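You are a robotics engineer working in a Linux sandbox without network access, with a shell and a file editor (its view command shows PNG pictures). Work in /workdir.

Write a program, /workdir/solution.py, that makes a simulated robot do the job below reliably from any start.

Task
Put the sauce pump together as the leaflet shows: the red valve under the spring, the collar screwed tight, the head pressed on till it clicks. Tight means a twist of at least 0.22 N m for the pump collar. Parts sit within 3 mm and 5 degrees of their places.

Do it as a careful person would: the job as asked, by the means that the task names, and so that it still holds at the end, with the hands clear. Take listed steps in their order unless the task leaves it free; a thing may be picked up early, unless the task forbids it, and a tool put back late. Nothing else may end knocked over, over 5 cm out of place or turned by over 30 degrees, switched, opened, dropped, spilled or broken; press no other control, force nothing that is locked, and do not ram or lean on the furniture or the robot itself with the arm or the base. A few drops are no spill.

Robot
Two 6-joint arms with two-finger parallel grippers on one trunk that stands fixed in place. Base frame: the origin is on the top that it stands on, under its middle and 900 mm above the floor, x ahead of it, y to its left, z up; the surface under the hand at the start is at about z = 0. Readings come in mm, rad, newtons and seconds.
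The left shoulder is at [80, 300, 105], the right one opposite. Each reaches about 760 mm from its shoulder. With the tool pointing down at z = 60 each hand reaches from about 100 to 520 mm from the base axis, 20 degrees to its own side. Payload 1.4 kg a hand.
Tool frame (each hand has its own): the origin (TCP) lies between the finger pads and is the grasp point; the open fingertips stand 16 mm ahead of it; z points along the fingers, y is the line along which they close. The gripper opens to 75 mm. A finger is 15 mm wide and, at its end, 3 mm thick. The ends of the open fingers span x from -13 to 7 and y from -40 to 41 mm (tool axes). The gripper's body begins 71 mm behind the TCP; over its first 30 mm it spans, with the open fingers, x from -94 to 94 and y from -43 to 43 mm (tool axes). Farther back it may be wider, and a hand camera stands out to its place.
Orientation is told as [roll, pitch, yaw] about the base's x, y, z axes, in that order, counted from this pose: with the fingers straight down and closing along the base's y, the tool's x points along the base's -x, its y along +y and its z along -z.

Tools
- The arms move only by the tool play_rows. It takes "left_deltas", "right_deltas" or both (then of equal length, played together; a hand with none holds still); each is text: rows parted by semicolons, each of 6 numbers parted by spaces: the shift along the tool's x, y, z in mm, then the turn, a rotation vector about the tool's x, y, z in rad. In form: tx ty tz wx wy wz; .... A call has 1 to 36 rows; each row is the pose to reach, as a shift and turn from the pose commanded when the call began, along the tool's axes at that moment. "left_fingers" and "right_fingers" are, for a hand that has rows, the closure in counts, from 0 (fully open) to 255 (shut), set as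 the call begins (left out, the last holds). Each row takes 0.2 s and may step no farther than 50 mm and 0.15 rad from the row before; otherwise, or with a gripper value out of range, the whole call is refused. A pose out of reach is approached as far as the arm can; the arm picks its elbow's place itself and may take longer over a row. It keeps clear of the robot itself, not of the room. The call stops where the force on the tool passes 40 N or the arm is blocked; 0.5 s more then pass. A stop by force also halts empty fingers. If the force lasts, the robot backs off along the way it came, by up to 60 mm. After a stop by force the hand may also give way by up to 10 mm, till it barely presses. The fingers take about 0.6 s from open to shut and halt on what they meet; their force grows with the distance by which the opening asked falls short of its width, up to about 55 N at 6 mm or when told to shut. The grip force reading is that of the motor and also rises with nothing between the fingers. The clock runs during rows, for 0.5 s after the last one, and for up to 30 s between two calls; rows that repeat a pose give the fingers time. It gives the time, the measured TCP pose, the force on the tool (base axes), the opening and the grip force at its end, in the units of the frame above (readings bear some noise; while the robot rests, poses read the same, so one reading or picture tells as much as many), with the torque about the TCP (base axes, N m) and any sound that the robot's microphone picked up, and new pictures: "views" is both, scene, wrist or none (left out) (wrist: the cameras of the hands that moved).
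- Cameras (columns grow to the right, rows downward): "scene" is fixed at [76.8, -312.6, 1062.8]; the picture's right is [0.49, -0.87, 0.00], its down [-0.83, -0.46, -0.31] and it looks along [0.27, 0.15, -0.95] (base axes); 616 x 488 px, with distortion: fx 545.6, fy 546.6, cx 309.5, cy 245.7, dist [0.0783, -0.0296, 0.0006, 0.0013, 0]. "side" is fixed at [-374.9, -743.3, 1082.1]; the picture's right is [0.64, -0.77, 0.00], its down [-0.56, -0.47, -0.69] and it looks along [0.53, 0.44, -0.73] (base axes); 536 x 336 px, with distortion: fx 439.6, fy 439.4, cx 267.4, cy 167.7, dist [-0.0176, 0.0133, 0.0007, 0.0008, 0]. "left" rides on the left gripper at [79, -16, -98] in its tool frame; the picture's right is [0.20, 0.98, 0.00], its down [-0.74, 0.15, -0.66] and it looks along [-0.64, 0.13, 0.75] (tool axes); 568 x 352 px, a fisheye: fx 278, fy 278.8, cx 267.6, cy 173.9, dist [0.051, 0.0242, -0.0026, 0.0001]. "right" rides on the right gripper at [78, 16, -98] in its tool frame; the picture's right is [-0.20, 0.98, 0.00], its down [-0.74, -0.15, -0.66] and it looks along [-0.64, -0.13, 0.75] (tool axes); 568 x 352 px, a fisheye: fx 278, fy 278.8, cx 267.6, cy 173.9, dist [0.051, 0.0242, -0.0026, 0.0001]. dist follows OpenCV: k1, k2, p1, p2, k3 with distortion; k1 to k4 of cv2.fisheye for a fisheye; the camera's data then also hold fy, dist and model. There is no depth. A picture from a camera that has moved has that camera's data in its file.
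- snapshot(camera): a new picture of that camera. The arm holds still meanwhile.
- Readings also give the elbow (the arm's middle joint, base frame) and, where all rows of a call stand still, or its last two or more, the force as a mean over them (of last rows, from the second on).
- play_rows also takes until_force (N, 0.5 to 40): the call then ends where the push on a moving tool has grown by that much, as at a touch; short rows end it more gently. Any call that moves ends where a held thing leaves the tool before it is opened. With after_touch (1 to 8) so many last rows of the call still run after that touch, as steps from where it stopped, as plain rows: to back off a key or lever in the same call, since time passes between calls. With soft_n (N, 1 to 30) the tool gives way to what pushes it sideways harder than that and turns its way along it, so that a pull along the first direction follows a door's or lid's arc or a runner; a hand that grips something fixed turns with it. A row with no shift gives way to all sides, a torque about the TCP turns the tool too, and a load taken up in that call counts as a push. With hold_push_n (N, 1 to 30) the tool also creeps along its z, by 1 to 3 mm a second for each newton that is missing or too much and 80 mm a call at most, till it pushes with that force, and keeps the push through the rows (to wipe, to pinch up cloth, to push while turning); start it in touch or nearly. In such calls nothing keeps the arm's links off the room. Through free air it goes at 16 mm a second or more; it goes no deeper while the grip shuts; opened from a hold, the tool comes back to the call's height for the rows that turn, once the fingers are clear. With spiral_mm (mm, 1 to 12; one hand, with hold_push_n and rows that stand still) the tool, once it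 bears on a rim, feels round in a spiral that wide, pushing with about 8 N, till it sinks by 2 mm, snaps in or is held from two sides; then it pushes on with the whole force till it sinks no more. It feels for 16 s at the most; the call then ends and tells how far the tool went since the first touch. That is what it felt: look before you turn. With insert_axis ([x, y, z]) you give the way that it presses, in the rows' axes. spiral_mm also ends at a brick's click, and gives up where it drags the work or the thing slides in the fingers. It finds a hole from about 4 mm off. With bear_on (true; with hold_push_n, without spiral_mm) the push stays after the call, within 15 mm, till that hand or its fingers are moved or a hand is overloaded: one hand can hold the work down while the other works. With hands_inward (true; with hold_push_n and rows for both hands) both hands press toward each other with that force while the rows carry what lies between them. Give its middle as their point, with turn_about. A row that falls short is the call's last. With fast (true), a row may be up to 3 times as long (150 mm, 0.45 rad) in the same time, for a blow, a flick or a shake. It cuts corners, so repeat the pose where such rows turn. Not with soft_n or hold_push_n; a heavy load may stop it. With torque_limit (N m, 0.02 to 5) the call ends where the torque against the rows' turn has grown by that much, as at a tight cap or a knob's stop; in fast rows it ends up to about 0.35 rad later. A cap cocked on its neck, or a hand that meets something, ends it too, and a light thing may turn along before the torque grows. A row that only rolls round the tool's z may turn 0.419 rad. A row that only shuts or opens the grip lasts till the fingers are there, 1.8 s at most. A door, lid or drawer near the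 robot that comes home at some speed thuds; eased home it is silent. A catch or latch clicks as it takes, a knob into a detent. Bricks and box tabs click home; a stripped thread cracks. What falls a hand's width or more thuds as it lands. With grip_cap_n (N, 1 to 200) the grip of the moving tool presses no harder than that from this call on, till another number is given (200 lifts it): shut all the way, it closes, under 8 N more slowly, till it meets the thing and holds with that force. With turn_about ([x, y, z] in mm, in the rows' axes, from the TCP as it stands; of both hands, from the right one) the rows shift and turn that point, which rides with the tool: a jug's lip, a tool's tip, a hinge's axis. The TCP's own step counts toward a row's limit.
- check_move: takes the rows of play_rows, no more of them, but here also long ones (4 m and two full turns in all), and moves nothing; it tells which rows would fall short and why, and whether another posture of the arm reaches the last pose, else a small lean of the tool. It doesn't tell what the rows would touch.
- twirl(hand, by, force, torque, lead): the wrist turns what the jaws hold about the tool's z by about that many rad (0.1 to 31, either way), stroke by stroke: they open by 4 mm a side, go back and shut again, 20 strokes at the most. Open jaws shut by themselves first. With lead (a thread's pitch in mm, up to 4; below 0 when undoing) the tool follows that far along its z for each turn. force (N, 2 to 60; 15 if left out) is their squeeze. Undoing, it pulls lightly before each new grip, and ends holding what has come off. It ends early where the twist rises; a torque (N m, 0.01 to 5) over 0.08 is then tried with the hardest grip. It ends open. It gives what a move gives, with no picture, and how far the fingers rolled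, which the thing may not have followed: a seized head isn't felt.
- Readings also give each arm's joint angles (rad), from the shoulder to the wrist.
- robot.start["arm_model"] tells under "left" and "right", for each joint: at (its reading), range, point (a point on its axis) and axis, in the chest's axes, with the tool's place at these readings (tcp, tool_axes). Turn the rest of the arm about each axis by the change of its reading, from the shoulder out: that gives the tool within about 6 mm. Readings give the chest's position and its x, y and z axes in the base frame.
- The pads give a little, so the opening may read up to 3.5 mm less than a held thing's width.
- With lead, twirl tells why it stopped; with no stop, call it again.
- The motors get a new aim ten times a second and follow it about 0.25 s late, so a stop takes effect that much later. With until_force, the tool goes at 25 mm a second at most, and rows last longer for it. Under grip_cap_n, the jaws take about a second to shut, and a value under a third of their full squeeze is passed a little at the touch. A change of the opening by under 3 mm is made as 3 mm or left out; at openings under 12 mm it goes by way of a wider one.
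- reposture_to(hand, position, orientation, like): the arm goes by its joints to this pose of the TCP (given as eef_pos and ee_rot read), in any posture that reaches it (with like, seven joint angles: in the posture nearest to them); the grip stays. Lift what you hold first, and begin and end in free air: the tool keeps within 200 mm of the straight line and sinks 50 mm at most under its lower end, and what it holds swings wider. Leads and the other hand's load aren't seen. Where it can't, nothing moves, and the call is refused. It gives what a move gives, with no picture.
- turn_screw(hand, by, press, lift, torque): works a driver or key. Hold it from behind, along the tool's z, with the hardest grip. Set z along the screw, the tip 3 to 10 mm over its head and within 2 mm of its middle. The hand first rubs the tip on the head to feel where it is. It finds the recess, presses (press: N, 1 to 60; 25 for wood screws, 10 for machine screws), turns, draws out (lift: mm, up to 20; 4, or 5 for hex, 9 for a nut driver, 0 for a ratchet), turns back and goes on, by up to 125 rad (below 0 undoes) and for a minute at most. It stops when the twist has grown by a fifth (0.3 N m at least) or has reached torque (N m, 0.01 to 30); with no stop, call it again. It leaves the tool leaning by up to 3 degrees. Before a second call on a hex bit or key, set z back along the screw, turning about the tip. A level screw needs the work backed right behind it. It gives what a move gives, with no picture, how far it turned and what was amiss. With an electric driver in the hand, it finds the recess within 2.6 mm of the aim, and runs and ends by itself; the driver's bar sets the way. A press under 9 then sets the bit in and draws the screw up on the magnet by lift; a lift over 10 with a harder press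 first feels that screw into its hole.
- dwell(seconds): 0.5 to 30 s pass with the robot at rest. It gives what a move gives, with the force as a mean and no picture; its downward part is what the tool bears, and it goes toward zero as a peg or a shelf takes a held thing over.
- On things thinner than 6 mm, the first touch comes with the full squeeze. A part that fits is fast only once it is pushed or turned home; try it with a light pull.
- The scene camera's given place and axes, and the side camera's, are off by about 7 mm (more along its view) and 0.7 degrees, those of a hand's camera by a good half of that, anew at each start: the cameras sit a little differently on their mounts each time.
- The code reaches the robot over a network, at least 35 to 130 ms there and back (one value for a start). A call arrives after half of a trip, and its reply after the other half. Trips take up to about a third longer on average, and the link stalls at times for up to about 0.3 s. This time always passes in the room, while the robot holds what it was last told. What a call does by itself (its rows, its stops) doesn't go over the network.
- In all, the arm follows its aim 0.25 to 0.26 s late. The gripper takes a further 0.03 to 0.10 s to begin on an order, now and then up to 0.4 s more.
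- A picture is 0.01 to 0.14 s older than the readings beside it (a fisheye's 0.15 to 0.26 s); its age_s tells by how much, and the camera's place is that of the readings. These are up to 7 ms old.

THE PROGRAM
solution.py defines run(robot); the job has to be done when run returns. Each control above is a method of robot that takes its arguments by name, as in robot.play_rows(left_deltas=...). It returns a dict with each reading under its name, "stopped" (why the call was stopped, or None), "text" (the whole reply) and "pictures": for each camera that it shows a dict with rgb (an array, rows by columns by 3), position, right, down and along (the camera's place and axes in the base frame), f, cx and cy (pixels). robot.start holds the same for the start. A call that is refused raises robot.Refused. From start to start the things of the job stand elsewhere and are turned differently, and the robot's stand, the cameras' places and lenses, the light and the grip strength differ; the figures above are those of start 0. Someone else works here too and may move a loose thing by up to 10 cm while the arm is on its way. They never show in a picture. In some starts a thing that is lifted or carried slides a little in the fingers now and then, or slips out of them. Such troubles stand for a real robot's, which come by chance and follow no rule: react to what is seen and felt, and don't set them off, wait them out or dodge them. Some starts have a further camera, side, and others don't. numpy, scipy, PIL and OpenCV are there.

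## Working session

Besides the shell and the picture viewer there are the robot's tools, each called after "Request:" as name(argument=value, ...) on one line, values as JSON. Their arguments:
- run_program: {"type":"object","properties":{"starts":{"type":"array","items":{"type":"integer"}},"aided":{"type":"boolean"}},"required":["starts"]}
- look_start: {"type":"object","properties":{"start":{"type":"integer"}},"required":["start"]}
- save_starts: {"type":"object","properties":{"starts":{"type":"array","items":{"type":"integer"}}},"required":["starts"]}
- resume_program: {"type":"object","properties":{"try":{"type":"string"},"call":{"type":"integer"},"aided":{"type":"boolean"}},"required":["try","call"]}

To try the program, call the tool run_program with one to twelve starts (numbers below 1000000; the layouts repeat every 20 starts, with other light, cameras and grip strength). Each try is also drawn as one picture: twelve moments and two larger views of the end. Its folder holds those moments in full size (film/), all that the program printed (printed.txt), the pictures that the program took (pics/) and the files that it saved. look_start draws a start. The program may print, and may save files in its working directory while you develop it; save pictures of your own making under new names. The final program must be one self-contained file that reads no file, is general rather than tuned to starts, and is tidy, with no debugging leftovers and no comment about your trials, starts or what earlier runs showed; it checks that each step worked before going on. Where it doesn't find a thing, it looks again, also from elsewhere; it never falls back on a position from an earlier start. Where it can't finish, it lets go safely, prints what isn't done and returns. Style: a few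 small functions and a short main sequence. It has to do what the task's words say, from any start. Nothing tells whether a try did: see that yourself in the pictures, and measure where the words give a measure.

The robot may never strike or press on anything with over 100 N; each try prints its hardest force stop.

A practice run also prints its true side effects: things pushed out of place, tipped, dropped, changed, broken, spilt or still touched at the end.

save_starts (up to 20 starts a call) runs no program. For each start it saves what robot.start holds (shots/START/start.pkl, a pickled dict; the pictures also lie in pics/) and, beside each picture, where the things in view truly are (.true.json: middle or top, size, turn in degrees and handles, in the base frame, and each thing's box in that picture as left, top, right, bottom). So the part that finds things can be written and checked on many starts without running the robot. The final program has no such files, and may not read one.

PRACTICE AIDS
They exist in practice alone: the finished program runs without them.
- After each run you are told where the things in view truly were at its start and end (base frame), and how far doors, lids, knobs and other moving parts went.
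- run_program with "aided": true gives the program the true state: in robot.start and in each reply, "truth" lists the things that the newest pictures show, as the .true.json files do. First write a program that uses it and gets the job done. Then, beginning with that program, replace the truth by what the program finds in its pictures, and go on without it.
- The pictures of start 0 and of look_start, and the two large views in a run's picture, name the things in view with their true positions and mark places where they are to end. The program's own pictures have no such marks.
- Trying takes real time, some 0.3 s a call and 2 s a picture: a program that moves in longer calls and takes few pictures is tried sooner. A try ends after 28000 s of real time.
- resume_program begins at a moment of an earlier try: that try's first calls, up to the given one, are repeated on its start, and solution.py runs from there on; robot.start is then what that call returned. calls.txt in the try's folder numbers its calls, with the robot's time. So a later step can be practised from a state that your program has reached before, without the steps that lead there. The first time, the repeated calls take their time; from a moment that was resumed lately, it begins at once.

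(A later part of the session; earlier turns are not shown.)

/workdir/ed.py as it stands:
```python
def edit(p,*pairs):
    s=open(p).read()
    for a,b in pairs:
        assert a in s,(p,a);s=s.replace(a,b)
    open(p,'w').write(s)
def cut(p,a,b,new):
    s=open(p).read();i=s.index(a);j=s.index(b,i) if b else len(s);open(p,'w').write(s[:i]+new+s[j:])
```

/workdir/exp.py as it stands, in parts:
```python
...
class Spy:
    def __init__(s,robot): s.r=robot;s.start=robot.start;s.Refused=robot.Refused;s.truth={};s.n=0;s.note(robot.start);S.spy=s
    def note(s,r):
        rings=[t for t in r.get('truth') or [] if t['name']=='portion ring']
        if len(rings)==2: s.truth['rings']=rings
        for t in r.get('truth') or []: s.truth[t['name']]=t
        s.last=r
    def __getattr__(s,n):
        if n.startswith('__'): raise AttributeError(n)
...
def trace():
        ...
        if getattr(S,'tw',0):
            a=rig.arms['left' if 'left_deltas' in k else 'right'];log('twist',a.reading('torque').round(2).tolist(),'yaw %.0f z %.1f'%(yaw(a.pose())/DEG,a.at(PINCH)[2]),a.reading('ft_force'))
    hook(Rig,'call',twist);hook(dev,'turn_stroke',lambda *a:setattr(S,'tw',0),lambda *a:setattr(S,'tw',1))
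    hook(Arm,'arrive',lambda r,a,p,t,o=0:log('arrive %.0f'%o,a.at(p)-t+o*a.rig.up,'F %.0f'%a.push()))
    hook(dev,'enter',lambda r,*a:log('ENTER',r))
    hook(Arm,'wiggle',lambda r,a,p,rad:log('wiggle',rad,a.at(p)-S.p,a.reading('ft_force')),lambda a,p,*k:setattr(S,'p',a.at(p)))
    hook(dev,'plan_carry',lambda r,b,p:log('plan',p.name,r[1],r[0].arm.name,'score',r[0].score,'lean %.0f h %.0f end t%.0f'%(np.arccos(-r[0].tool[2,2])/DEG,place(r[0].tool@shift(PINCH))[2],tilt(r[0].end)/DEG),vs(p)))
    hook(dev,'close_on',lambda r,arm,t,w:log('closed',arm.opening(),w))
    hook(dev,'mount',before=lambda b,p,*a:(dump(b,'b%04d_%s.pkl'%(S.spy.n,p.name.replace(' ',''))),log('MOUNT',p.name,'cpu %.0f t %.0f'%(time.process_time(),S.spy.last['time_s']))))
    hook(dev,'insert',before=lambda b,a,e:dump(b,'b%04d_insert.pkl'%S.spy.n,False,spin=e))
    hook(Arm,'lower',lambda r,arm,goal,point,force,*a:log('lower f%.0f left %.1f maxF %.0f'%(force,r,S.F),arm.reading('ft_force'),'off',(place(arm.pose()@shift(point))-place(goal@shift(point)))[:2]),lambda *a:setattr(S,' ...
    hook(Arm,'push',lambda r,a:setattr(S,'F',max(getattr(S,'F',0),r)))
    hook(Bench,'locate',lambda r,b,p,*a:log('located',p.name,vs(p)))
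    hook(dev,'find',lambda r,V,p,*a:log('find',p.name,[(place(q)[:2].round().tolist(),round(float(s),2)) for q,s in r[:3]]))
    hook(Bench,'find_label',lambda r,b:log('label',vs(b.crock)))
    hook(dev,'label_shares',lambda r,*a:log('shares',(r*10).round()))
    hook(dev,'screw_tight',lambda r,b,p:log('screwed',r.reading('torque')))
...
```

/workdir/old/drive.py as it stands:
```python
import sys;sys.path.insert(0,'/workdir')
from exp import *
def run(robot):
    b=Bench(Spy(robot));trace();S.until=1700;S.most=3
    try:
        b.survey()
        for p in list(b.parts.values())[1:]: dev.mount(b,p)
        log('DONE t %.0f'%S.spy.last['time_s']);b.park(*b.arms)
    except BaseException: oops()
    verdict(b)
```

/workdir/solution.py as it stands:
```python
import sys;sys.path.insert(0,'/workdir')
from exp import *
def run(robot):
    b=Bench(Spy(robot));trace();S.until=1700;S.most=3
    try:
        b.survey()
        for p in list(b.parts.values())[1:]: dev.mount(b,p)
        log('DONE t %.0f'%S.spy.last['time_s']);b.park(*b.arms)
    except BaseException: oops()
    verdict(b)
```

Request:
run_program(starts=[121,123,124,125,126,128,132,133,136,139], aided=true)

```text
start 121: the program crashed; ended at 11 s after 3 calls; force stops 0; side effects: none; picture: runs/040_start121/film.png
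truly, at the start (base frame, mm): sauce crock middle [310.0, -70.0, 62.0], turned -90.0 degrees; crock lid middle [277.0, 113.0, 25.0], turned -86.0 degrees; pump barrel middle [453.0, 190.0, 60.0], turned 104.0 degrees; foot valve middle [323.0, 203.0, 20.0], turned 2.0 degrees; return spring middle [409.0, -47.0, 35.0], turned 174.0 degrees; pump plunger middle [410.0, -195.0, 60.0], turned -90.0 degrees; portion ring middle [213.0, -163.0, 18.0], turned 48.0 degrees; portion ring middle [327.0, -393.0, 12.0], turned -178.0 degrees; pump collar middle [295.0, -227.0, 25.0], turned 14.0 degrees; pump head middle [445.0, -368.0, 24.0], turned 44.0 degrees; roasted bean jar middle [410.0, 300.0, 50.0], turned -90.0 degrees; cup of grounds middle [370.0, 430.0, 33.0], turned -90.0 degrees; print key middle [593.0, -210.0, 79.0], slid to -0.0 (shut 0.0, open 3.0); probe thermometer middle [249.0, 393.0, 9.0], turned -100.0 degrees; sauce pump leaflet middle [603.0, 157.0, 133.0], turned -87.0 degrees; pump drying board middle [335.0, -70.0, 14.0], turned -90.0 degrees
truly, at the end (base frame, mm): sauce crock middle [310.0, -70.0, 62.0], turned -90.0 degrees; crock lid middle [277.0, 113.0, 25.0], turned -86.0 degrees; pump barrel middle [453.0, 190.0, 60.0], turned 104.0 degrees; foot valve middle [323.0, 203.0, 20.0], turned 2.0 degrees; return spring middle [409.0, -47.0, 35.0], turned 174.0 degrees; pump plunger middle [410.0, -195.0, 60.0], turned -90.0 degrees; portion ring middle [213.0, -163.0, 18.0], turned 48.0 degrees; portion ring middle [327.0, -393.0, 12.0], turned -178.0 degrees; pump collar middle [295.0, -227.0, 25.0], turned 14.0 degrees; pump head middle [445.0, -368.0, 24.0], turned 44.0 degrees; teal t-shirt middle [98.0, 684.0, 32.0], its own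 corners (two of the hem, then the upper outer ends) [[19.0, 679.0, 1.0], [91.0, 689.0, 1.0], [148.0, 586.0, 1.0], [43.0, 761.0, 1.0]], the middle of its top edge [182.0, 662.0, 5.0], 20% lying open; bench brush middle [250.0, 620.0, 7.0], turned -82.0 degrees; sample pouch middle [320.0, -580.0, 6.0]; probe thermometer middle [249.0, 393.0, 9.0], turned -100.0 degrees; sample pouch middle [320.0, -695.0, 6.0]; cup of grounds middle [370.0, 430.0, 33.0], turned -90.0 degrees
truly, parts that move: print key slides from 0 (shut) to 3 (open) mm: -0 at the start, -0 to -0 on the way, -0 at the end; label printer cover turns from 0 (shut) to 95 (open) degrees: -0 at the start, -0 to -0 on the way, -0 at the end; sealer jaw turns from -24 (shut) to 0 (open) degrees: -24 at the start, -24 to -24 on the way, -24 at the end
OOPS ['f_job 131 survey', 'f_job 79 calibrate', 'a_core 315 swing', 'a_core 294 play', 'a_core 428 call'] KeyError: 'time_s'
Traceback (most recent call last):
  File "solution.py", line 10, in run
    verdict(b)
    ~~~~~~~^^^
  File "/workdir/exp.py", line 135, in verdict
    for c in('scene','left','right'): b.rig.look(c)
                                      ~~~~~~~~~~^^^
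  File "/workdir/src/a_core.py", line 436, in look
    picture = self.robot.snapshot(camera=camera)["pictures"][camera]
              ~~~~~~~~~~~~~~~~~~~^^^^^^^^^^^^^^^
  File "/workdir/exp.py", line 19, in f
    if s.last['time_s']>getattr(S,'until',1e9): S.until=1e9;raise KeyboardInterrupt('out of time')
       ~~~~~~^^^^^^^^^^
KeyError: 'time_s'

start 123: the program crashed; ended at 11 s after 3 calls; force stops 0; side effects: none; picture: runs/040_start123/film.png
truly, at the start (base frame, mm): sauce crock middle [343.0, -122.0, 62.0], turned -19.0 degrees; crock lid middle [272.0, 42.0, 25.0], turned -8.0 degrees; pump barrel middle [311.0, 169.0, 60.0], turned 29.0 degrees; foot valve middle [432.0, 126.0, 20.0], turned -26.0 degrees; return spring middle [490.0, -329.0, 9.0], turned -91.0 degrees; pump plunger middle [410.0, -245.0, 60.0], turned -90.0 degrees; portion ring middle [214.0, -335.0, 18.0], turned -76.0 degrees; portion ring middle [436.0, -412.0, 18.0], turned 86.0 degrees; pump collar middle [210.0, -222.0, 25.0], turned -177.0 degrees; pump head middle [300.0, -365.0, 24.0], turned -92.0 degrees; roasted bean jar middle [410.0, 250.0, 50.0], turned -90.0 degrees; cup of grounds middle [370.0, 380.0, 33.0], turned -90.0 degrees; print key middle [593.0, -260.0, 79.0], slid to -0.0 (shut 0.0, open 3.0); probe thermometer middle [249.0, 343.0, 9.0], turned -100.0 degrees; pump drying board middle [335.0, -120.0, 14.0], turned -90.0 degrees; label printer middle [610.0, -220.0, 51.0], turned -90.0 degrees
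truly, at the end (base frame, mm): sauce crock middle [343.0, -122.0, 62.0], turned -19.0 degrees; crock lid middle [272.0, 42.0, 25.0], turned -8.0 degrees; pump barrel middle [311.0, 169.0, 60.0], turned 29.0 degrees; foot valve middle [432.0, 126.0, 20.0], turned -26.0 degrees; return spring middle [490.0, -329.0, 9.0], turned -91.0 degrees; pump plunger middle [410.0, -245.0, 60.0], turned -90.0 degrees; portion ring middle [214.0, -335.0, 18.0], turned -76.0 degrees; portion ring middle [436.0, -412.0, 18.0], turned 86.0 degrees; pump collar middle [210.0, -222.0, 25.0], turned -177.0 degrees; pump head middle [300.0, -365.0, 24.0], turned -92.0 degrees; teal t-shirt middle [98.0, 634.0, 32.0], its own corners (two of the hem, then the upper outer ends) [[19.0, 629.0, 1.0], [91.0, 639.0, 1.0], [148.0, 536.0, 1.0], [43.0, 711.0, 1.0]], the middle of its top edge [182.0, 612.0, 5.0], 20% lying open; bench brush middle [250.0, 570.0, 7.0], turned -82.0 degrees; probe thermometer middle [249.0, 343.0, 9.0], turned -100.0 degrees; sample pouch middle [320.0, -630.0, 6.0]; sample pouch middle [320.0, -745.0, 6.0]; cup of grounds middle [370.0, 380.0, 33.0], turned -90.0 degrees
truly, parts that move: print key slides from 0 (shut) to 3 (open) mm: -0 at the start, -0 to -0 on the way, -0 at the end; label printer cover turns from 0 (shut) to 95 (open) degrees: -0 at the start, -0 to -0 on the way, -0 at the end
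OOPS ['f_job 131 survey', 'f_job 79 calibrate', 'a_core 315 swing', 'a_core 294 play', 'a_core 428 call'] KeyError: 'time_s'
Traceback (most recent call last):
  File "solution.py", line 10, in run
    verdict(b)
    ~~~~~~~^^^
  File "/workdir/exp.py", line 135, in verdict
    for c in('scene','left','right'): b.rig.look(c)
                                      ~~~~~~~~~~^^^
  File "/workdir/src/a_core.py", line 436, in look
    picture = self.robot.snapshot(camera=camera)["pictures"][camera]
              ~~~~~~~~~~~~~~~~~~~^^^^^^^^^^^^^^^
  File "/workdir/exp.py", line 19, in f
    if s.last['time_s']>getattr(S,'until',1e9): S.until=1e9;raise KeyboardInterrupt('out of time')
       ~~~~~~^^^^^^^^^^
KeyError: 'time_s'

start 124: the program crashed; ended at 11 s after 3 calls; force stops 0; side effects: none; picture: runs/040_start124/film.png
truly, at the start (base frame, mm): sauce crock middle [274.0, -208.0, 62.0], turned -117.0 degrees; crock lid middle [236.0, 59.0, 25.0], turned 16.0 degrees; pump barrel middle [499.0, 118.0, 33.0], turned -104.0 degrees; foot valve middle [345.0, -25.0, 20.0], turned 112.0 degrees; return spring middle [432.0, -296.0, 35.0], turned 152.0 degrees; pump plunger middle [405.0, -256.0, 60.0], turned -89.0 degrees; portion ring middle [394.0, -433.0, 18.0], turned 128.0 degrees; portion ring middle [418.0, -217.0, 18.0], turned -79.0 degrees; pump collar middle [424.0, -71.0, 25.0], turned 60.0 degrees; pump head middle [283.0, -368.0, 24.0], turned -173.0 degrees; roasted bean jar middle [410.0, 250.0, 50.0], turned -90.0 degrees; cup of grounds middle [370.0, 380.0, 33.0], turned -90.0 degrees; print key middle [593.0, -260.0, 79.0], slid to -0.0 (shut 0.0, open 3.0); probe thermometer middle [249.0, 343.0, 9.0], turned -100.0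 degrees; pump drying board middle [328.0, -132.0, 14.0], turned -89.0 degrees; label printer middle [610.0, -220.0, 51.0], turned -90.0 degrees
truly, at the end (base frame, mm): sauce crock middle [274.0, -208.0, 62.0], turned -117.0 degrees; crock lid middle [236.0, 59.0, 25.0], turned 16.0 degrees; pump barrel middle [499.0, 118.0, 33.0], turned -104.0 degrees; foot valve middle [345.0, -25.0, 20.0], turned 112.0 degrees; return spring middle [432.0, -296.0, 35.0], turned 152.0 degrees; pump plunger middle [405.0, -256.0, 60.0], turned -89.0 degrees; portion ring middle [394.0, -433.0, 18.0], turned 128.0 degrees; portion ring middle [418.0, -217.0, 18.0], turned -79.0 degrees; pump collar middle [424.0, -71.0, 25.0], turned 60.0 degrees; pump head middle [283.0, -368.0, 24.0], turned -173.0 degrees; teal t-shirt middle [98.0, 634.0, 32.0], its own corners (two of the hem, then the upper outer ends) [[19.0, 629.0, 1.0], [91.0, 639.0, 1.0], [148.0, 536.0, 1.0], [43.0, 711.0, 1.0]], the middle of its top edge [182.0, 612.0, 5.0], 20% lying open; bench brush middle [250.0, 570.0, 7.0], turned -82.0 degrees; probe thermometer middle [249.0, 343.0, 9.0], turned -100.0 degrees; sample pouch middle [320.0, -630.0, 6.0]; sample pouch middle [320.0, -745.0, 6.0]; cup of grounds middle [370.0, 380.0, 33.0], turned -90.0 degrees
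truly, parts that move: print key slides from 0 (shut) to 3 (open) mm: -0 at the start, -0 to -0 on the way, -0 at the end; label printer cover turns from 0 (shut) to 95 (open) degrees: -0 at the start, -0 to -0 on the way, -0 at the end
OOPS ['f_job 131 survey', 'f_job 79 calibrate', 'a_core 315 swing', 'a_core 294 play', 'a_core 428 call'] KeyError: 'time_s'
Traceback (most recent call last):
  File "solution.py", line 10, in run
    verdict(b)
    ~~~~~~~^^^
  File "/workdir/exp.py", line 135, in verdict
    for c in('scene','left','right'): b.rig.look(c)
                                      ~~~~~~~~~~^^^
  File "/workdir/src/a_core.py", line 436, in look
    picture = self.robot.snapshot(camera=camera)["pictures"][camera]
              ~~~~~~~~~~~~~~~~~~~^^^^^^^^^^^^^^^
  File "/workdir/exp.py", line 19, in f
    if s.last['time_s']>getattr(S,'until',1e9): S.until=1e9;raise KeyboardInterrupt('out of time')
       ~~~~~~^^^^^^^^^^
KeyError: 'time_s'

start 125: the program crashed; ended at 10 s after 3 calls; force stops 0; side effects: none; picture: runs/040_start125/film.png
truly, at the start (base frame, mm): sauce crock middle [351.0, -259.0, 62.0], turned 98.0 degrees; crock lid middle [260.0, -6.0, 25.0], turned 177.0 degrees; pump barrel middle [421.0, 13.0, 60.0], turned 70.0 degrees; foot valve middle [404.0, -157.0, 20.0], turned 112.0 degrees; return spring middle [387.0, -417.0, 35.0], turned 109.0 degrees; pump plunger middle [406.0, -350.0, 60.0], turned -92.0 degrees; portion ring middle [202.0, -389.0, 18.0], turned -78.0 degrees; portion ring middle [407.0, -522.0, 18.0], turned 159.0 degrees; pump collar middle [229.0, -332.0, 25.0], turned -103.0 degrees; pump head middle [469.0, -348.0, 22.0], turned -24.0 degrees; roasted bean jar middle [410.0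, 150.0, 50.0], turned -90.0 degrees; cup of grounds middle [370.0, 280.0, 33.0], turned -90.0 degrees; probe thermometer middle [249.0, 243.0, 9.0], turned -100.0 degrees; sample pouch middle [320.0, -730.0, 6.0]; grinder crank middle [570.0, 451.0, 159.0], turned to -0.0 degrees (shut 0.0, open 360.0); bench brush middle [250.0, 470.0, 7.0], turned -82.0 degrees
truly, at the end (base frame, mm): sauce crock middle [351.0, -259.0, 62.0], turned 98.0 degrees; crock lid middle [260.0, -6.0, 25.0], turned 177.0 degrees; pump barrel middle [421.0, 13.0, 60.0], turned 70.0 degrees; foot valve middle [404.0, -157.0, 20.0], turned 112.0 degrees; return spring middle [387.0, -417.0, 35.0], turned 109.0 degrees; pump plunger middle [406.0, -350.0, 60.0], turned -92.0 degrees; portion ring middle [202.0, -389.0, 18.0], turned -78.0 degrees; portion ring middle [407.0, -522.0, 18.0], turned 159.0 degrees; pump collar middle [229.0, -332.0, 25.0], turned -103.0 degrees; pump head middle [469.0, -348.0, 22.0], turned -24.0 degrees; teal t-shirt middle [98.0, 534.0, 32.0], its own corners (two of the hem, then the upper outer ends) [[19.0, 529.0, 1.0], [91.0, 539.0, 1.0], [148.0, 436.0, 1.0], [43.0, 611.0, 1.0]], the middle of its top edge [182.0, 512.0, 5.0], 20% lying open; bench brush middle [250.0, 470.0, 7.0], turned -82.0 degrees; probe thermometer middle [249.0, 243.0, 9.0], turned -100.0 degrees; sample pouch middle [320.0, -730.0, 6.0]; new lot bean jar middle [420.0, 530.0, 50.0], turned -90.0 degrees
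truly, parts that move: grinder crank turns from 0 (shut) to 360 (open) degrees: -0 at the start, -0 to -0 on the way, -0 at the end
OOPS ['f_job 131 survey', 'f_job 79 calibrate', 'a_core 315 swing', 'a_core 294 play', 'a_core 428 call'] KeyError: 'time_s'
Traceback (most recent call last):
  File "solution.py", line 10, in run
    verdict(b)
    ~~~~~~~^^^
  File "/workdir/exp.py", line 135, in verdict
    for c in('scene','left','right'): b.rig.look(c)
                                      ~~~~~~~~~~^^^
  File "/workdir/src/a_core.py", line 436, in look
    picture = self.robot.snapshot(camera=camera)["pictures"][camera]
              ~~~~~~~~~~~~~~~~~~~^^^^^^^^^^^^^^^
  File "/workdir/exp.py", line 19, in f
    if s.last['time_s']>getattr(S,'until',1e9): S.until=1e9;raise KeyboardInterrupt('out of time')
       ~~~~~~^^^^^^^^^^
KeyError: 'time_s'

start 126: the program crashed; ended at 11 s after 3 calls; force stops 0; side effects: none; picture: runs/040_start126/film.png
truly, at the start (base frame, mm): sauce crock middle [395.0, -165.0, 62.0], turned 13.0 degrees; crock lid middle [288.0, -9.0, 25.0], turned 91.0 degrees; pump barrel middle [386.0, -1.0, 60.0], turned -67.0 degrees; foot valve middle [451.0, -43.0, 20.0], turned 90.0 degrees; return spring middle [243.0, -307.0, 35.0], turned 166.0 degrees; pump plunger middle [410.0, -295.0, 60.0], turned -90.0 degrees; portion ring middle [457.0, -352.0, 18.0], turned -88.0 degrees; portion ring middle [235.0, -369.0, 18.0], turned 18.0 degrees; pump collar middle [300.0, -355.0, 25.0], turned 33.0 degrees; pump head middle [305.0, -457.0, 24.0], turned 10.0 degrees; cup of grounds middle [370.0, 330.0, 33.0], turned -90.0 degrees; roasted bean jar middle [410.0, 200.0, 50.0], turned -90.0 degrees; pump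 drying board middle [335.0, -170.0, 14.0], turned -90.0 degrees; probe thermometer middle [249.0, 293.0, 9.0], turned -100.0 degrees; print key middle [593.0, -310.0, 79.0], slid to -0.0 (shut 0.0, open 3.0); label printer middle [610.0, -270.0, 51.0], turned -90.0 degrees
truly, at the end (base frame, mm): sauce crock middle [395.0, -165.0, 62.0], turned 13.0 degrees; crock lid middle [288.0, -9.0, 25.0], turned 91.0 degrees; pump barrel middle [386.0, -1.0, 60.0], turned -67.0 degrees; foot valve middle [451.0, -43.0, 20.0], turned 90.0 degrees; return spring middle [243.0, -307.0, 35.0], turned 166.0 degrees; pump plunger middle [410.0, -295.0, 60.0], turned -90.0 degrees; portion ring middle [457.0, -352.0, 18.0], turned -88.0 degrees; portion ring middle [235.0, -369.0, 18.0], turned 18.0 degrees; pump collar middle [300.0, -355.0, 25.0], turned 33.0 degrees; pump head middle [305.0, -457.0, 24.0], turned 10.0 degrees; bench brush middle [250.0, 520.0, 7.0], turned -82.0 degrees; sample pouch middle [320.0, -680.0, 6.0]; probe thermometer middle [249.0, 293.0, 9.0], turned -100.0 degrees; new lot bean jar middle [420.0, 580.0, 50.0], turned -90.0 degrees; sample pouch middle [320.0, -795.0, 6.0]; cup of grounds middle [370.0, 330.0, 33.0], turned -90.0 degrees
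truly, parts that move: print key slides from 0 (shut) to 3 (open) mm: -0 at the start, -0 to -0 on the way, -0 at the end; label printer cover turns from 0 (shut) to 95 (open) degrees: -0 at the start, -0 to -0 on the way, -0 at the end
OOPS ['f_job 131 survey', 'f_job 79 calibrate', 'a_core 315 swing', 'a_core 294 play', 'a_core 428 call'] KeyError: 'time_s'
Traceback (most recent call last):
  File "solution.py", line 10, in run
    verdict(b)
    ~~~~~~~^^^
  File "/workdir/exp.py", line 135, in verdict
    for c in('scene','left','right'): b.rig.look(c)
                                      ~~~~~~~~~~^^^
  File "/workdir/src/a_core.py", line 436, in look
    picture = self.robot.snapshot(camera=camera)["pictures"][camera]
              ~~~~~~~~~~~~~~~~~~~^^^^^^^^^^^^^^^
  File "/workdir/exp.py", line 19, in f
    if s.last['time_s']>getattr(S,'until',1e9): S.until=1e9;raise KeyboardInterrupt('out of time')
       ~~~~~~^^^^^^^^^^
KeyError: 'time_s'

start 128: the program crashed; ended at 11 s after 3 calls; force stops 0; side effects: none; picture: runs/040_start128/film.png
truly, at the start (base frame, mm): sauce crock middle [318.0, -240.0, 62.0], turned 165.0 degrees; crock lid middle [240.0, 18.0, 25.0], turned 147.0 degrees; pump barrel middle [515.0, -235.0, 16.0], turned -111.0 degrees; foot valve middle [382.0, -143.0, 20.0], turned 10.0 degrees; return spring middle [245.0, -358.0, 35.0], turned 2.0 degrees; pump plunger middle [410.0, -345.0, 60.0], turned -90.0 degrees; portion ring middle [419.0, -279.0, 18.0], turned -107.0 degrees; portion ring middle [482.0, -516.0, 12.0], turned -82.0 degrees; pump collar middle [361.0, -490.0, 25.0], turned -154.0 degrees; pump head middle [285.0, -461.0, 24.0], turned -172.0 degrees; roasted bean jar middle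 [410.0, 150.0, 50.0], turned -90.0 degrees; cup of grounds middle [370.0, 280.0, 33.0], turned -90.0 degrees; probe thermometer middle [249.0, 243.0, 9.0], turned -100.0 degrees; sample pouch middle [320.0, -730.0, 6.0]; grinder crank middle [570.0, 451.0, 159.0], turned to -0.0 degrees (shut 0.0, open 360.0); bench brush middle [250.0, 470.0, 7.0], turned -82.0 degrees
truly, at the end (base frame, mm): sauce crock middle [318.0, -240.0, 62.0], turned 165.0 degrees; crock lid middle [240.0, 18.0, 25.0], turned 147.0 degrees; pump barrel middle [515.0, -235.0, 16.0], turned -111.0 degrees; foot valve middle [382.0, -143.0, 20.0], turned 10.0 degrees; return spring middle [245.0, -358.0, 35.0], turned 2.0 degrees; pump plunger middle [410.0, -345.0, 60.0], turned -90.0 degrees; portion ring middle [419.0, -279.0, 18.0], turned -107.0 degrees; portion ring middle [482.0, -516.0, 12.0], turned -82.0 degrees; pump collar middle [361.0, -490.0, 25.0], turned -154.0 degrees; pump head middle [285.0, -461.0, 24.0], turned -172.0 degrees; teal t-shirt middle [98.0, 534.0, 32.0], its own corners (two of the hem, then the upper outer ends) [[19.0, 529.0, 1.0], [91.0, 539.0, 1.0], [148.0, 436.0, 1.0], [43.0, 611.0, 1.0]], the middle of its top edge [182.0, 512.0, 5.0], 20% lying open; bench brush middle [250.0, 470.0, 7.0], turned -82.0 degrees; sample pouch middle [320.0, -730.0, 6.0]; probe thermometer middle [249.0, 243.0, 9.0], turned -100.0 degrees; new lot bean jar middle [420.0, 530.0, 50.0], turned -90.0 degrees
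truly, parts that move: grinder crank turns from 0 (shut) to 360 (open) degrees: -0 at the start, -0 to -0 on the way, -0 at the end
OOPS ['f_job 131 survey', 'f_job 79 calibrate', 'a_core 315 swing', 'a_core 294 play', 'a_core 428 call'] KeyError: 'time_s'
Traceback (most recent call last):
  File "solution.py", line 10, in run
    verdict(b)
    ~~~~~~~^^^
  File "/workdir/exp.py", line 135, in verdict
    for c in('scene','left','right'): b.rig.look(c)
                                      ~~~~~~~~~~^^^
  File "/workdir/src/a_core.py", line 436, in look
    picture = self.robot.snapshot(camera=camera)["pictures"][camera]
              ~~~~~~~~~~~~~~~~~~~^^^^^^^^^^^^^^^
  File "/workdir/exp.py", line 19, in f
    if s.last['time_s']>getattr(S,'until',1e9): S.until=1e9;raise KeyboardInterrupt('out of time')
       ~~~~~~^^^^^^^^^^
KeyError: 'time_s'

start 132: the program crashed; ended at 11 s after 3 calls; force stops 0; side effects: none; picture: runs/040_start132/film.png
truly, at the start (base frame, mm): sauce crock middle [191.0, -205.0, 60.0], turned 85.0 degrees; crock lid middle [275.0, 108.0, 25.0], turned -22.0 degrees; pump barrel middle [321.0, -33.0, 60.0], turned 81.0 degrees; foot valve middle [496.0, 134.0, 8.0], turned -56.0 degrees; return spring middle [500.0, -31.0, 9.0], turned -96.0 degrees; pump plunger middle [410.0, -195.0, 60.0], turned -90.0 degrees; portion ring middle [302.0, -232.0, 18.0], turned 13.0 degrees; portion ring middle [313.0, -284.0, 18.0], turned 144.0 degrees; pump collar middle [353.0, -96.0, 25.0], turned 11.0 degrees; pump head middle [444.0, -321.0, 24.0], turned 34.0 degrees; roasted bean jar middle [410.0, 300.0, 50.0], turned -90.0 degrees; cup of grounds middle [370.0, 430.0, 33.0], turned -90.0 degrees; print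 key middle [593.0, -210.0, 79.0], slid to -0.0 (shut 0.0, open 3.0); probe thermometer middle [249.0, 393.0, 9.0], turned -100.0 degrees; sauce pump leaflet middle [636.0, 173.0, 133.0], turned -83.0 degrees; pump drying board middle [335.0, -70.0, 14.0], turned -90.0 degrees
truly, at the end (base frame, mm): sauce crock middle [191.0, -205.0, 60.0], turned 85.0 degrees; crock lid middle [275.0, 108.0, 25.0], turned -22.0 degrees; pump barrel middle [321.0, -33.0, 60.0], turned 81.0 degrees; foot valve middle [496.0, 134.0, 8.0], turned -56.0 degrees; return spring middle [500.0, -31.0, 9.0], turned -96.0 degrees; pump plunger middle [410.0, -195.0, 60.0], turned -90.0 degrees; portion ring middle [302.0, -232.0, 18.0], turned 13.0 degrees; portion ring middle [313.0, -284.0, 18.0], turned 144.0 degrees; pump collar middle [353.0, -96.0, 25.0], turned 11.0 degrees; pump head middle [444.0, -321.0, 24.0], turned 34.0 degrees; teal t-shirt middle [98.0, 684.0, 32.0], its own corners (two of the hem, then the upper outer ends) [[19.0, 679.0, 1.0], [91.0, 689.0, 1.0], [148.0, 586.0, 1.0], [43.0, 761.0, 1.0]], the middle of its top edge [182.0, 662.0, 5.0], 20% lying open; bench brush middle [250.0, 620.0, 7.0], turned -82.0 degrees; probe thermometer middle [249.0, 393.0, 9.0], turned -100.0 degrees; sample pouch middle [320.0, -580.0, 6.0]; sample pouch middle [320.0, -695.0, 6.0]; cup of grounds middle [370.0, 430.0, 33.0], turned -90.0 degrees
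truly, parts that move: print key slides from 0 (shut) to 3 (open) mm: -0 at the start, -0 to -0 on the way, -0 at the end; label printer cover turns from 0 (shut) to 95 (open) degrees: -0 at the start, -0 to -0 on the way, -0 at the end
OOPS ['f_job 131 survey', 'f_job 79 calibrate', 'a_core 315 swing', 'a_core 294 play', 'a_core 428 call'] KeyError: 'time_s'
Traceback (most recent call last):
  File "solution.py", line 10, in run
    verdict(b)
    ~~~~~~~^^^
  File "/workdir/exp.py", line 135, in verdict
    for c in('scene','left','right'): b.rig.look(c)
                                      ~~~~~~~~~~^^^
  File "/workdir/src/a_core.py", line 436, in look
    picture = self.robot.snapshot(camera=camera)["pictures"][camera]
              ~~~~~~~~~~~~~~~~~~~^^^^^^^^^^^^^^^
  File "/workdir/exp.py", line 19, in f
    if s.last['time_s']>getattr(S,'until',1e9): S.until=1e9;raise KeyboardInterrupt('out of time')
       ~~~~~~^^^^^^^^^^
KeyError: 'time_s'

start 133: the program crashed; ended at 11 s after 3 calls; force stops 0; side effects: none; picture: runs/040_start133/film.png
truly, at the start (base frame, mm): sauce crock middle [307.0, 19.0, 62.0], turned -90.0 degrees; crock lid middle [193.0, 233.0, 24.0], turned -95.0 degrees; pump barrel middle [327.0, 193.0, 60.0], turned 126.0 degrees; foot valve middle [396.0, 188.0, 20.0], turned 20.0 degrees; return spring middle [444.0, 46.0, 35.0], turned 96.0 degrees; pump plunger middle [408.0, -105.0, 60.0], turned -90.0 degrees; portion ring middle [212.0, -191.0, 18.0], turned 4.0 degrees; portion ring middle [481.0, 88.0, 12.0], turned 95.0 degrees; pump collar middle [227.0, -97.0, 25.0], turned 165.0 degrees; pump head middle [398.0, -294.0, 24.0], turned -56.0 degrees; roasted bean jar middle [410.0, 400.0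, 50.0], turned -90.0 degrees; sample pouch middle [320.0, -480.0, 6.0]; cup of grounds middle [370.0, 530.0, 33.0], turned -90.0 degrees; sauce pump leaflet middle [649.0, 227.0, 133.0], turned -89.0 degrees; sealer jaw middle [640.0, -401.0, 160.0], turned to -24.0 degrees (shut -24.0, open 0.0); print key middle [593.0, -110.0, 79.0], slid to -0.0 (shut 0.0, open 3.0)
truly, at the end (base frame, mm): sauce crock middle [307.0, 19.0, 62.0], turned -90.0 degrees; crock lid middle [193.0, 233.0, 24.0], turned -95.0 degrees; pump barrel middle [327.0, 193.0, 60.0], turned 126.0 degrees; foot valve middle [396.0, 188.0, 20.0], turned 20.0 degrees; return spring middle [444.0, 46.0, 35.0], turned 96.0 degrees; pump plunger middle [408.0, -105.0, 60.0], turned -90.0 degrees; portion ring middle [212.0, -191.0, 18.0], turned 4.0 degrees; portion ring middle [481.0, 88.0, 12.0], turned 95.0 degrees; pump collar middle [227.0, -97.0, 25.0], turned 165.0 degrees; pump head middle [398.0, -294.0, 24.0], turned -56.0 degrees; probe thermometer middle [249.0, 493.0, 9.0], turned -100.0 degrees; teal t-shirt middle [98.0, 784.0, 32.0], its own corners (two of the hem, then the upper outer ends) [[19.0, 779.0, 1.0], [91.0, 789.0, 1.0], [148.0, 686.0, 1.0], [43.0, 861.0, 1.0]], the middle of its top edge [182.0, 762.0, 5.0], 20% lying open; bench brush middle [250.0, 720.0, 7.0], turned -82.0 degrees; sample pouch middle [320.0, -595.0, 6.0]; sample pouch middle [320.0, -480.0, 6.0]; cup of grounds middle [370.0, 530.0, 33.0], turned -90.0 degrees
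truly, parts that move: sealer jaw turns from -24 (shut) to 0 (open) degrees: -24 at the start, -24 to -24 on the way, -24 at the end; print key slides from 0 (shut) to 3 (open) mm: -0 at the start, -0 to -0 on the way, -0 at the end; sealer timer dial turns from 0 (shut) to 100 (open) degrees: 0 at the start, 0 to 0 on the way, 0 at the end
OOPS ['f_job 131 survey', 'f_job 79 calibrate', 'a_core 315 swing', 'a_core 294 play', 'a_core 428 call'] KeyError: 'time_s'
Traceback (most recent call last):
  File "solution.py", line 10, in run
    verdict(b)
    ~~~~~~~^^^
  File "/workdir/exp.py", line 135, in verdict
    for c in('scene','left','right'): b.rig.look(c)
                                      ~~~~~~~~~~^^^
  File "/workdir/src/a_core.py", line 436, in look
    picture = self.robot.snapshot(camera=camera)["pictures"][camera]
              ~~~~~~~~~~~~~~~~~~~^^^^^^^^^^^^^^^
  File "/workdir/exp.py", line 19, in f
    if s.last['time_s']>getattr(S,'until',1e9): S.until=1e9;raise KeyboardInterrupt('out of time')
       ~~~~~~^^^^^^^^^^
KeyError: 'time_s'

start 136: the program crashed; ended at 11 s after 3 calls; force stops 0; side effects: none; picture: runs/040_start136/film.png
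truly, at the start (base frame, mm): sauce crock middle [313.0, -236.0, 62.0], turned -53.0 degrees; crock lid middle [215.0, 5.0, 25.0], turned 136.0 degrees; pump barrel middle [494.0, 32.0, 22.0], turned -47.0 degrees; foot valve middle [343.0, 62.0, 20.0], turned -167.0 degrees; return spring middle [239.0, -448.0, 35.0], turned 126.0 degrees; pump plunger middle [399.0, -353.0, 60.0], turned -89.0 degrees; portion ring middle [427.0, -226.0, 18.0], turned 10.0 degrees; portion ring middle [422.0, -312.0, 18.0], turned 126.0 degrees; pump collar middle [315.0, -117.0, 25.0], turned -94.0 degrees; pump head middle [480.0, -500.0, 17.0], turned 80.0 degrees; roasted bean jar middle [410.0, 150.0, 50.0], turned -90.0 degrees; cup of grounds middle [370.0, 280.0, 33.0], turned -90.0 degrees; pump drying board middle [322.0, -230.0, 14.0], turned -89.0 degrees; probe thermometer middle [249.0, 243.0, 9.0], turned -100.0 degrees; print key middle [593.0, -360.0, 79.0], slid to -0.0 (shut 0.0, open 3.0); label printer middle [610.0, -320.0, 51.0], turned -90.0 degrees
truly, at the end (base frame, mm): sauce crock middle [313.0, -236.0, 62.0], turned -53.0 degrees; crock lid middle [215.0, 5.0, 25.0], turned 136.0 degrees; pump barrel middle [494.0, 32.0, 22.0], turned -47.0 degrees; foot valve middle [343.0, 62.0, 20.0], turned -167.0 degrees; return spring middle [239.0, -448.0, 35.0], turned 126.0 degrees; pump plunger middle [399.0, -353.0, 60.0], turned -89.0 degrees; portion ring middle [427.0, -226.0, 18.0], turned 10.0 degrees; portion ring middle [422.0, -312.0, 18.0], turned 126.0 degrees; pump collar middle [315.0, -117.0, 25.0], turned -94.0 degrees; pump head middle [480.0, -500.0, 17.0], turned 80.0 degrees; teal t-shirt middle [98.0, 534.0, 32.0], its own corners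 (two of the hem, then the upper outer ends) [[19.0, 529.0, 1.0], [91.0, 539.0, 1.0], [148.0, 436.0, 1.0], [43.0, 611.0, 1.0]], the middle of its top edge [182.0, 512.0, 5.0], 20% lying open; bench brush middle [250.0, 470.0, 7.0], turned -82.0 degrees; sample pouch middle [320.0, -730.0, 6.0]; probe thermometer middle [249.0, 243.0, 9.0], turned -100.0 degrees; new lot bean jar middle [420.0, 530.0, 50.0], turned -90.0 degrees
truly, parts that move: print key slides from 0 (shut) to 3 (open) mm: -0 at the start, -0 to -0 on the way, -0 at the end; label printer cover turns from 0 (shut) to 95 (open) degrees: -0 at the start, -0 to -0 on the way, -0 at the end
OOPS ['f_job 131 survey', 'f_job 79 calibrate', 'a_core 315 swing', 'a_core 294 play', 'a_core 428 call'] KeyError: 'time_s'
Traceback (most recent call last):
  File "solution.py", line 10, in run
    verdict(b)
    ~~~~~~~^^^
  File "/workdir/exp.py", line 135, in verdict
    for c in('scene','left','right'): b.rig.look(c)
                                      ~~~~~~~~~~^^^
  File "/workdir/src/a_core.py", line 436, in look
    picture = self.robot.snapshot(camera=camera)["pictures"][camera]
              ~~~~~~~~~~~~~~~~~~~^^^^^^^^^^^^^^^
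  File "/workdir/exp.py", line 19, in f
    if s.last['time_s']>getattr(S,'until',1e9): S.until=1e9;raise KeyboardInterrupt('out of time')
       ~~~~~~^^^^^^^^^^
KeyError: 'time_s'

start 139: the program crashed; ended at 11 s after 3 calls; force stops 0; side effects: none; picture: runs/040_start139/film.png
truly, at the start (base frame, mm): sauce crock middle [261.0, 34.0, 62.0], turned 159.0 degrees; crock lid middle [227.0, 350.0, 25.0], turned 97.0 degrees; pump barrel middle [408.0, -53.0, 60.0], turned 53.0 degrees; foot valve middle [346.0, 413.0, 20.0], turned 134.0 degrees; return spring middle [472.0, -138.0, 35.0], turned 82.0 degrees; pump plunger middle [426.0, 1.0, 60.0], turned -91.0 degrees; portion ring middle [449.0, 122.0, 18.0], turned -78.0 degrees; portion ring middle [461.0, 50.0, 18.0], turned 28.0 degrees; pump collar middle [329.0, 236.0, 25.0], turned 94.0 degrees; pump head middle [287.0, -92.0, 24.0], turned 74.0 degrees; sample pouch middle [320.0, -380.0, 6.0]; pump drying board middle [353.0, 127.0, 14.0], turned -91.0 degrees; roasted bean jar middle [410.0, 500.0, 50.0], turned -90.0 degrees; sauce pump leaflet middle [637.0, 325.0, 133.0], turned -91.0 degrees; sealer jaw middle [640.0, -301.0, 160.0], turned to -24.0 degrees (shut -24.0, open 0.0); sample pouch middle [320.0, -495.0, 6.0]
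truly, at the end (base frame, mm): sauce crock middle [261.0, 34.0, 62.0], turned 159.0 degrees; crock lid middle [227.0, 350.0, 25.0], turned 97.0 degrees; pump barrel middle [408.0, -53.0, 60.0], turned 53.0 degrees; foot valve middle [346.0, 413.0, 20.0], turned 134.0 degrees; return spring middle [472.0, -138.0, 35.0], turned 82.0 degrees; pump plunger middle [426.0, 1.0, 60.0], turned -91.0 degrees; portion ring middle [449.0, 122.0, 18.0], turned -78.0 degrees; portion ring middle [461.0, 50.0, 18.0], turned 28.0 degrees; pump collar middle [329.0, 236.0, 25.0], turned 94.0 degrees; pump head middle [287.0, -92.0, 24.0], turned 74.0 degrees; probe thermometer middle [249.0, 593.0, 9.0], turned -100.0 degrees; sample pouch middle [320.0, -495.0, 6.0]; cup of grounds middle [370.0, 630.0, 33.0], turned -90.0 degrees; teal t-shirt middle [98.0, 884.0, 32.0], its own corners (two of the hem, then the upper outer ends) [[19.0, 879.0, 1.0], [91.0, 889.0, 1.0], [148.0, 786.0, 1.0], [43.0, 961.0, 1.0]], the middle of its top edge [182.0, 862.0, 5.0], 20% lying open; bench brush middle [250.0, 820.0, 7.0], turned -82.0 degrees; sample pouch middle [320.0, -380.0, 6.0]
truly, parts that move: sealer jaw turns from -24 (shut) to 0 (open) degrees: -24 at the start, -24 to -24 on the way, -24 at the end; print key slides from 0 (shut) to 3 (open) mm: -0 at the start, -0 to -0 on the way, -0 at the end
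OOPS ['f_job 131 survey', 'f_job 79 calibrate', 'a_core 315 swing', 'a_core 294 play', 'a_core 428 call'] KeyError: 'time_s'
Traceback (most recent call last):
  File "solution.py", line 10, in run
    verdict(b)
    ~~~~~~~^^^
  File "/workdir/exp.py", line 135, in verdict
    for c in('scene','left','right'): b.rig.look(c)
                                      ~~~~~~~~~~^^^
  File "/workdir/src/a_core.py", line 436, in look
    picture = self.robot.snapshot(camera=camera)["pictures"][camera]
              ~~~~~~~~~~~~~~~~~~~^^^^^^^^^^^^^^^
  File "/workdir/exp.py", line 19, in f
    if s.last['time_s']>getattr(S,'until',1e9): S.until=1e9;raise KeyboardInterrupt('out of time')
       ~~~~~~^^^^^^^^^^
KeyError: 'time_s'
```

```bash
cd /workdir; cat > p1.py <<'E'
from ed import *
edit('exp.py',("if s.last['time_s']>getattr","if s.t>getattr"),("        s.last=r\n","        s.last=r;s.t=r.get('time_s',getattr(s,'t',0) if 't' in s.__dict__ else 0)\n"),("S.spy.last['time_s']","S.spy.t"),("s.truth={};s.n=0;","s.truth={};s.n=0;s.t=0;"))
edit('exp.py',("s.t=r.get('time_s',getattr(s,'t',0) if 't' in s.__dict__ else 0)","s.t=r.get('time_s',s.t)"))
edit('old/drive.py',("S.spy.last['time_s']","S.spy.t"))
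E
PYTHONPATH=. python p1.py; sed 's/S.until=1700/S.until=270/' old/drive.py > solution.py; cat solution.py; grep -n "time_s" exp.py; rm -rf runs/040_*; df -h /workdir | tail -1; grep -h "MOUNT" runs/039_start105/log.txt
```

```text
import sys;sys.path.insert(0,'/workdir')
from exp import *
def run(robot):
    b=Bench(Spy(robot));trace();S.until=270;S.most=3
    try:
        b.survey()
        for p in list(b.parts.values())[1:]: dev.mount(b,p)
        log('DONE t %.0f'%S.spy.t);b.park(*b.arms)
    except BaseException: oops()
    verdict(b)
15:        s.last=r;s.t=r.get('time_s',s.t)
/dev/vda        252G  7.1G   75G   9% /
  69 MOUNT lid cpu 137
 105 MOUNT barrel cpu 152
 187 MOUNT valve cpu 159
 247 MOUNT spring cpu 162
 426 MOUNT plunger cpu 168
 495 MOUNT collar cpu 172
```

Request:
run_program(starts=[139], aided=true)

```text
start 139: the program ran to its end; ended at 277 s after 112 calls; force stops 0; side effects: none; picture: runs/041_start139/film.png
truly, at the start (base frame, mm): sauce crock middle [261.0, 34.0, 62.0], turned 159.0 degrees; crock lid middle [227.0, 350.0, 25.0], turned 97.0 degrees; pump barrel middle [408.0, -53.0, 60.0], turned 53.0 degrees; foot valve middle [346.0, 413.0, 20.0], turned 134.0 degrees; return spring middle [472.0, -138.0, 35.0], turned 82.0 degrees; pump plunger middle [426.0, 1.0, 60.0], turned -91.0 degrees; portion ring middle [449.0, 122.0, 18.0], turned -78.0 degrees; portion ring middle [461.0, 50.0, 18.0], turned 28.0 degrees; pump collar middle [329.0, 236.0, 25.0], turned 94.0 degrees; pump head middle [287.0, -92.0, 24.0], turned 74.0 degrees; sample pouch middle [320.0, -380.0, 6.0]; pump drying board middle [353.0, 127.0, 14.0], turned -91.0 degrees; roasted bean jar middle [410.0, 500.0, 50.0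], turned -90.0 degrees; sauce pump leaflet middle [637.0, 325.0, 133.0], turned -91.0 degrees; sealer jaw middle [640.0, -301.0, 160.0], turned to -24.0 degrees (shut -24.0, open 0.0); sample pouch middle [320.0, -495.0, 6.0]
truly, at the end (base frame, mm): sauce crock middle [261.0, 34.0, 62.0], turned 159.0 degrees; crock lid middle [261.0, 34.0, 119.0], turned 70.0 degrees; pump barrel middle [408.0, -53.0, 60.0], turned 53.0 degrees; foot valve middle [346.0, 413.0, 20.0], turned 134.0 degrees; return spring middle [472.0, -138.0, 35.0], turned 82.0 degrees; pump plunger middle [426.0, 1.0, 60.0], turned -91.0 degrees; portion ring middle [449.0, 122.0, 18.0], turned -78.0 degrees; portion ring middle [461.0, 50.0, 18.0], turned 28.0 degrees; pump collar middle [329.0, 236.0, 25.0], turned 94.0 degrees; pump head middle [287.0, -92.0, 24.0], turned 74.0 degrees; pump drying board middle [353.0, 127.0, 14.0], turned -91.0 degrees; print key middle [593.0, -10.0, 79.0], slid to -0.0 (shut 0.0, open 3.0); label printer middle [610.0, 30.0, 51.0], turned -90.0 degrees; label printer cover middle [661.0, 30.0, 91.0], turned to -0.0 degrees (shut 0.0, open 95.0); probe thermometer middle [249.0, 593.0, 9.0], turned -100.0 degrees; sealer jaw middle [640.0, -301.0, 160.0], turned to -24.0 degrees (shut -24.0, open 0.0)
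truly, parts that move: sealer jaw turns from -24 (shut) to 0 (open) degrees: -24 at the start, -24 to -24 on the way, -24 at the end; print key slides from 0 (shut) to 3 (open) mm: -0 at the start, -0 to -0 on the way, -0 at the end; label printer cover turns from 0 (shut) to 95 (open) degrees: -0 at the start, -0 to -0 on the way, -0 at the end; sealer timer dial turns from 0 (shut) to 100 (open) degrees: 0 at the start, 0 to 0 on the way, 0 at the end
OOPS ['g_work 29 approach', 'f_job 31 travel', 'a_core 315 swing', 'a_core 294 play', 'a_core 428 call'] KeyboardInterrupt: out of time
```

```bash
cd /workdir; grep -v "find \|refit\|shares\|located" runs/041_start139/log.txt | cut -c1-200; cp old/drive.py solution.py
```

```text
  58 label [262.  35.  64.] t0 y159 err [1.4 0.8 1.6] T t0 y159
  58 MOUNT lid cpu 46 t 150
  58  BRING
  58   plan lid True left score 13.61 lean 25 h 23 end t0 [228. 350.  28.] t0 y-174 err [ 0.6 -0.3  3.3] T t0 y97
  61   approach left lid 0.57 [-0.6 -1.1 -0.9]
  64   closed 35.00 36.00
  69    sight crock 0.45 0.48/0.40 at [ 0.9  0.1 17.2] t0.4 y0.5 dp [ 0.7 -0.6  0.6] dt [0. 0. 0.] TRUE [ -1.   3. 116.] t1 dy0 
  71    arrive 0 [ 0.8 -0.5  0.2] F -0
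  73    sight crock 0.45 0.47/0.41 at [-0.2 -1.   5.3] t0.3 y-0.5 dp [0.3 0.1 0.3] dt [0. 0. 0.] TRUE [  0.   2. 104.] t1 dy-1 
  74    arrive 0 [ 0.1 -0.6  0.2] F -1
  76    sight crock 0.45 0.48/0.41 at [0.1 0.1 5.6] t0.2 y-0.8 dp [-0.1  0.8  0.7] dt [0. 0. 0.] TRUE [  0.   2. 104.] t1 dy-1 
  77     arrive 7 [ 0.7 -0.9  0.6] F -0
  83     lower f7 left 2.3 maxF 7 [ 1.5 -0.5 -2.1] off [-1.2 -0.7]
  84     wiggle 3.50 [ 0.4 -1.1  0.4] [-2.   2.5 -1.1]
  90     lower f7 left 3.3 maxF 7 [ 1.4 -1.3 -0.6] off [0.6 0.9]
  91     wiggle 5 [ 0.4  0.4 -0.6] [-1.6  1.3 -3.1]
  94     lower f7 left 2.2 maxF 7 [ 0.3 -0.8 -2.8] off [-0.6  0.1]
  96     sight crock 0.45 0.47/0.39 at [-1.6 -1.  -4.2] t0.5 y0.5 dp [ 0.1 -0.6 -0.4] dt [0. 0. 0.] TRUE [ 0.  0. 94.] t0 dy1 
  96    ENTER True
 102   lower f8 left 14.1 maxF 11 [ 1.6 -2.6 -0.8] off [ 0.7 -0. ]
 107   INSPECT 0.50 0.50 [-1.8 -2.1 94.5] t0.9 y1.1 TRUE [ 0.  0. 94.] t0 dy1
 107 MOUNT barrel cpu 48 t 262
 107  BRING
 107   plan barrel True right score 11.97 lean 35 h 95 end t0 [409. -53.  61.] t0 y90 err [1.  0.2 1.2] T t0 y53
 109 OOPS ['g_work 29 approach', 'f_job 31 travel', 'a_core 315 swing', 'a_core 294 play', 'a_core 428 call'] KeyboardInterrupt: out of time
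 112 END lid [ 0.  0. 94.] t0 dy1; barrel [147. -87.  -0.] t0 dy-106; valve [ 85. 379.   0.] t0 dy-25; spring [ 211. -172.    0.] t0 dy-77; plunger [165. -33.   0.] t0 dy110; collar [ 68. 202.  -0.] t
```

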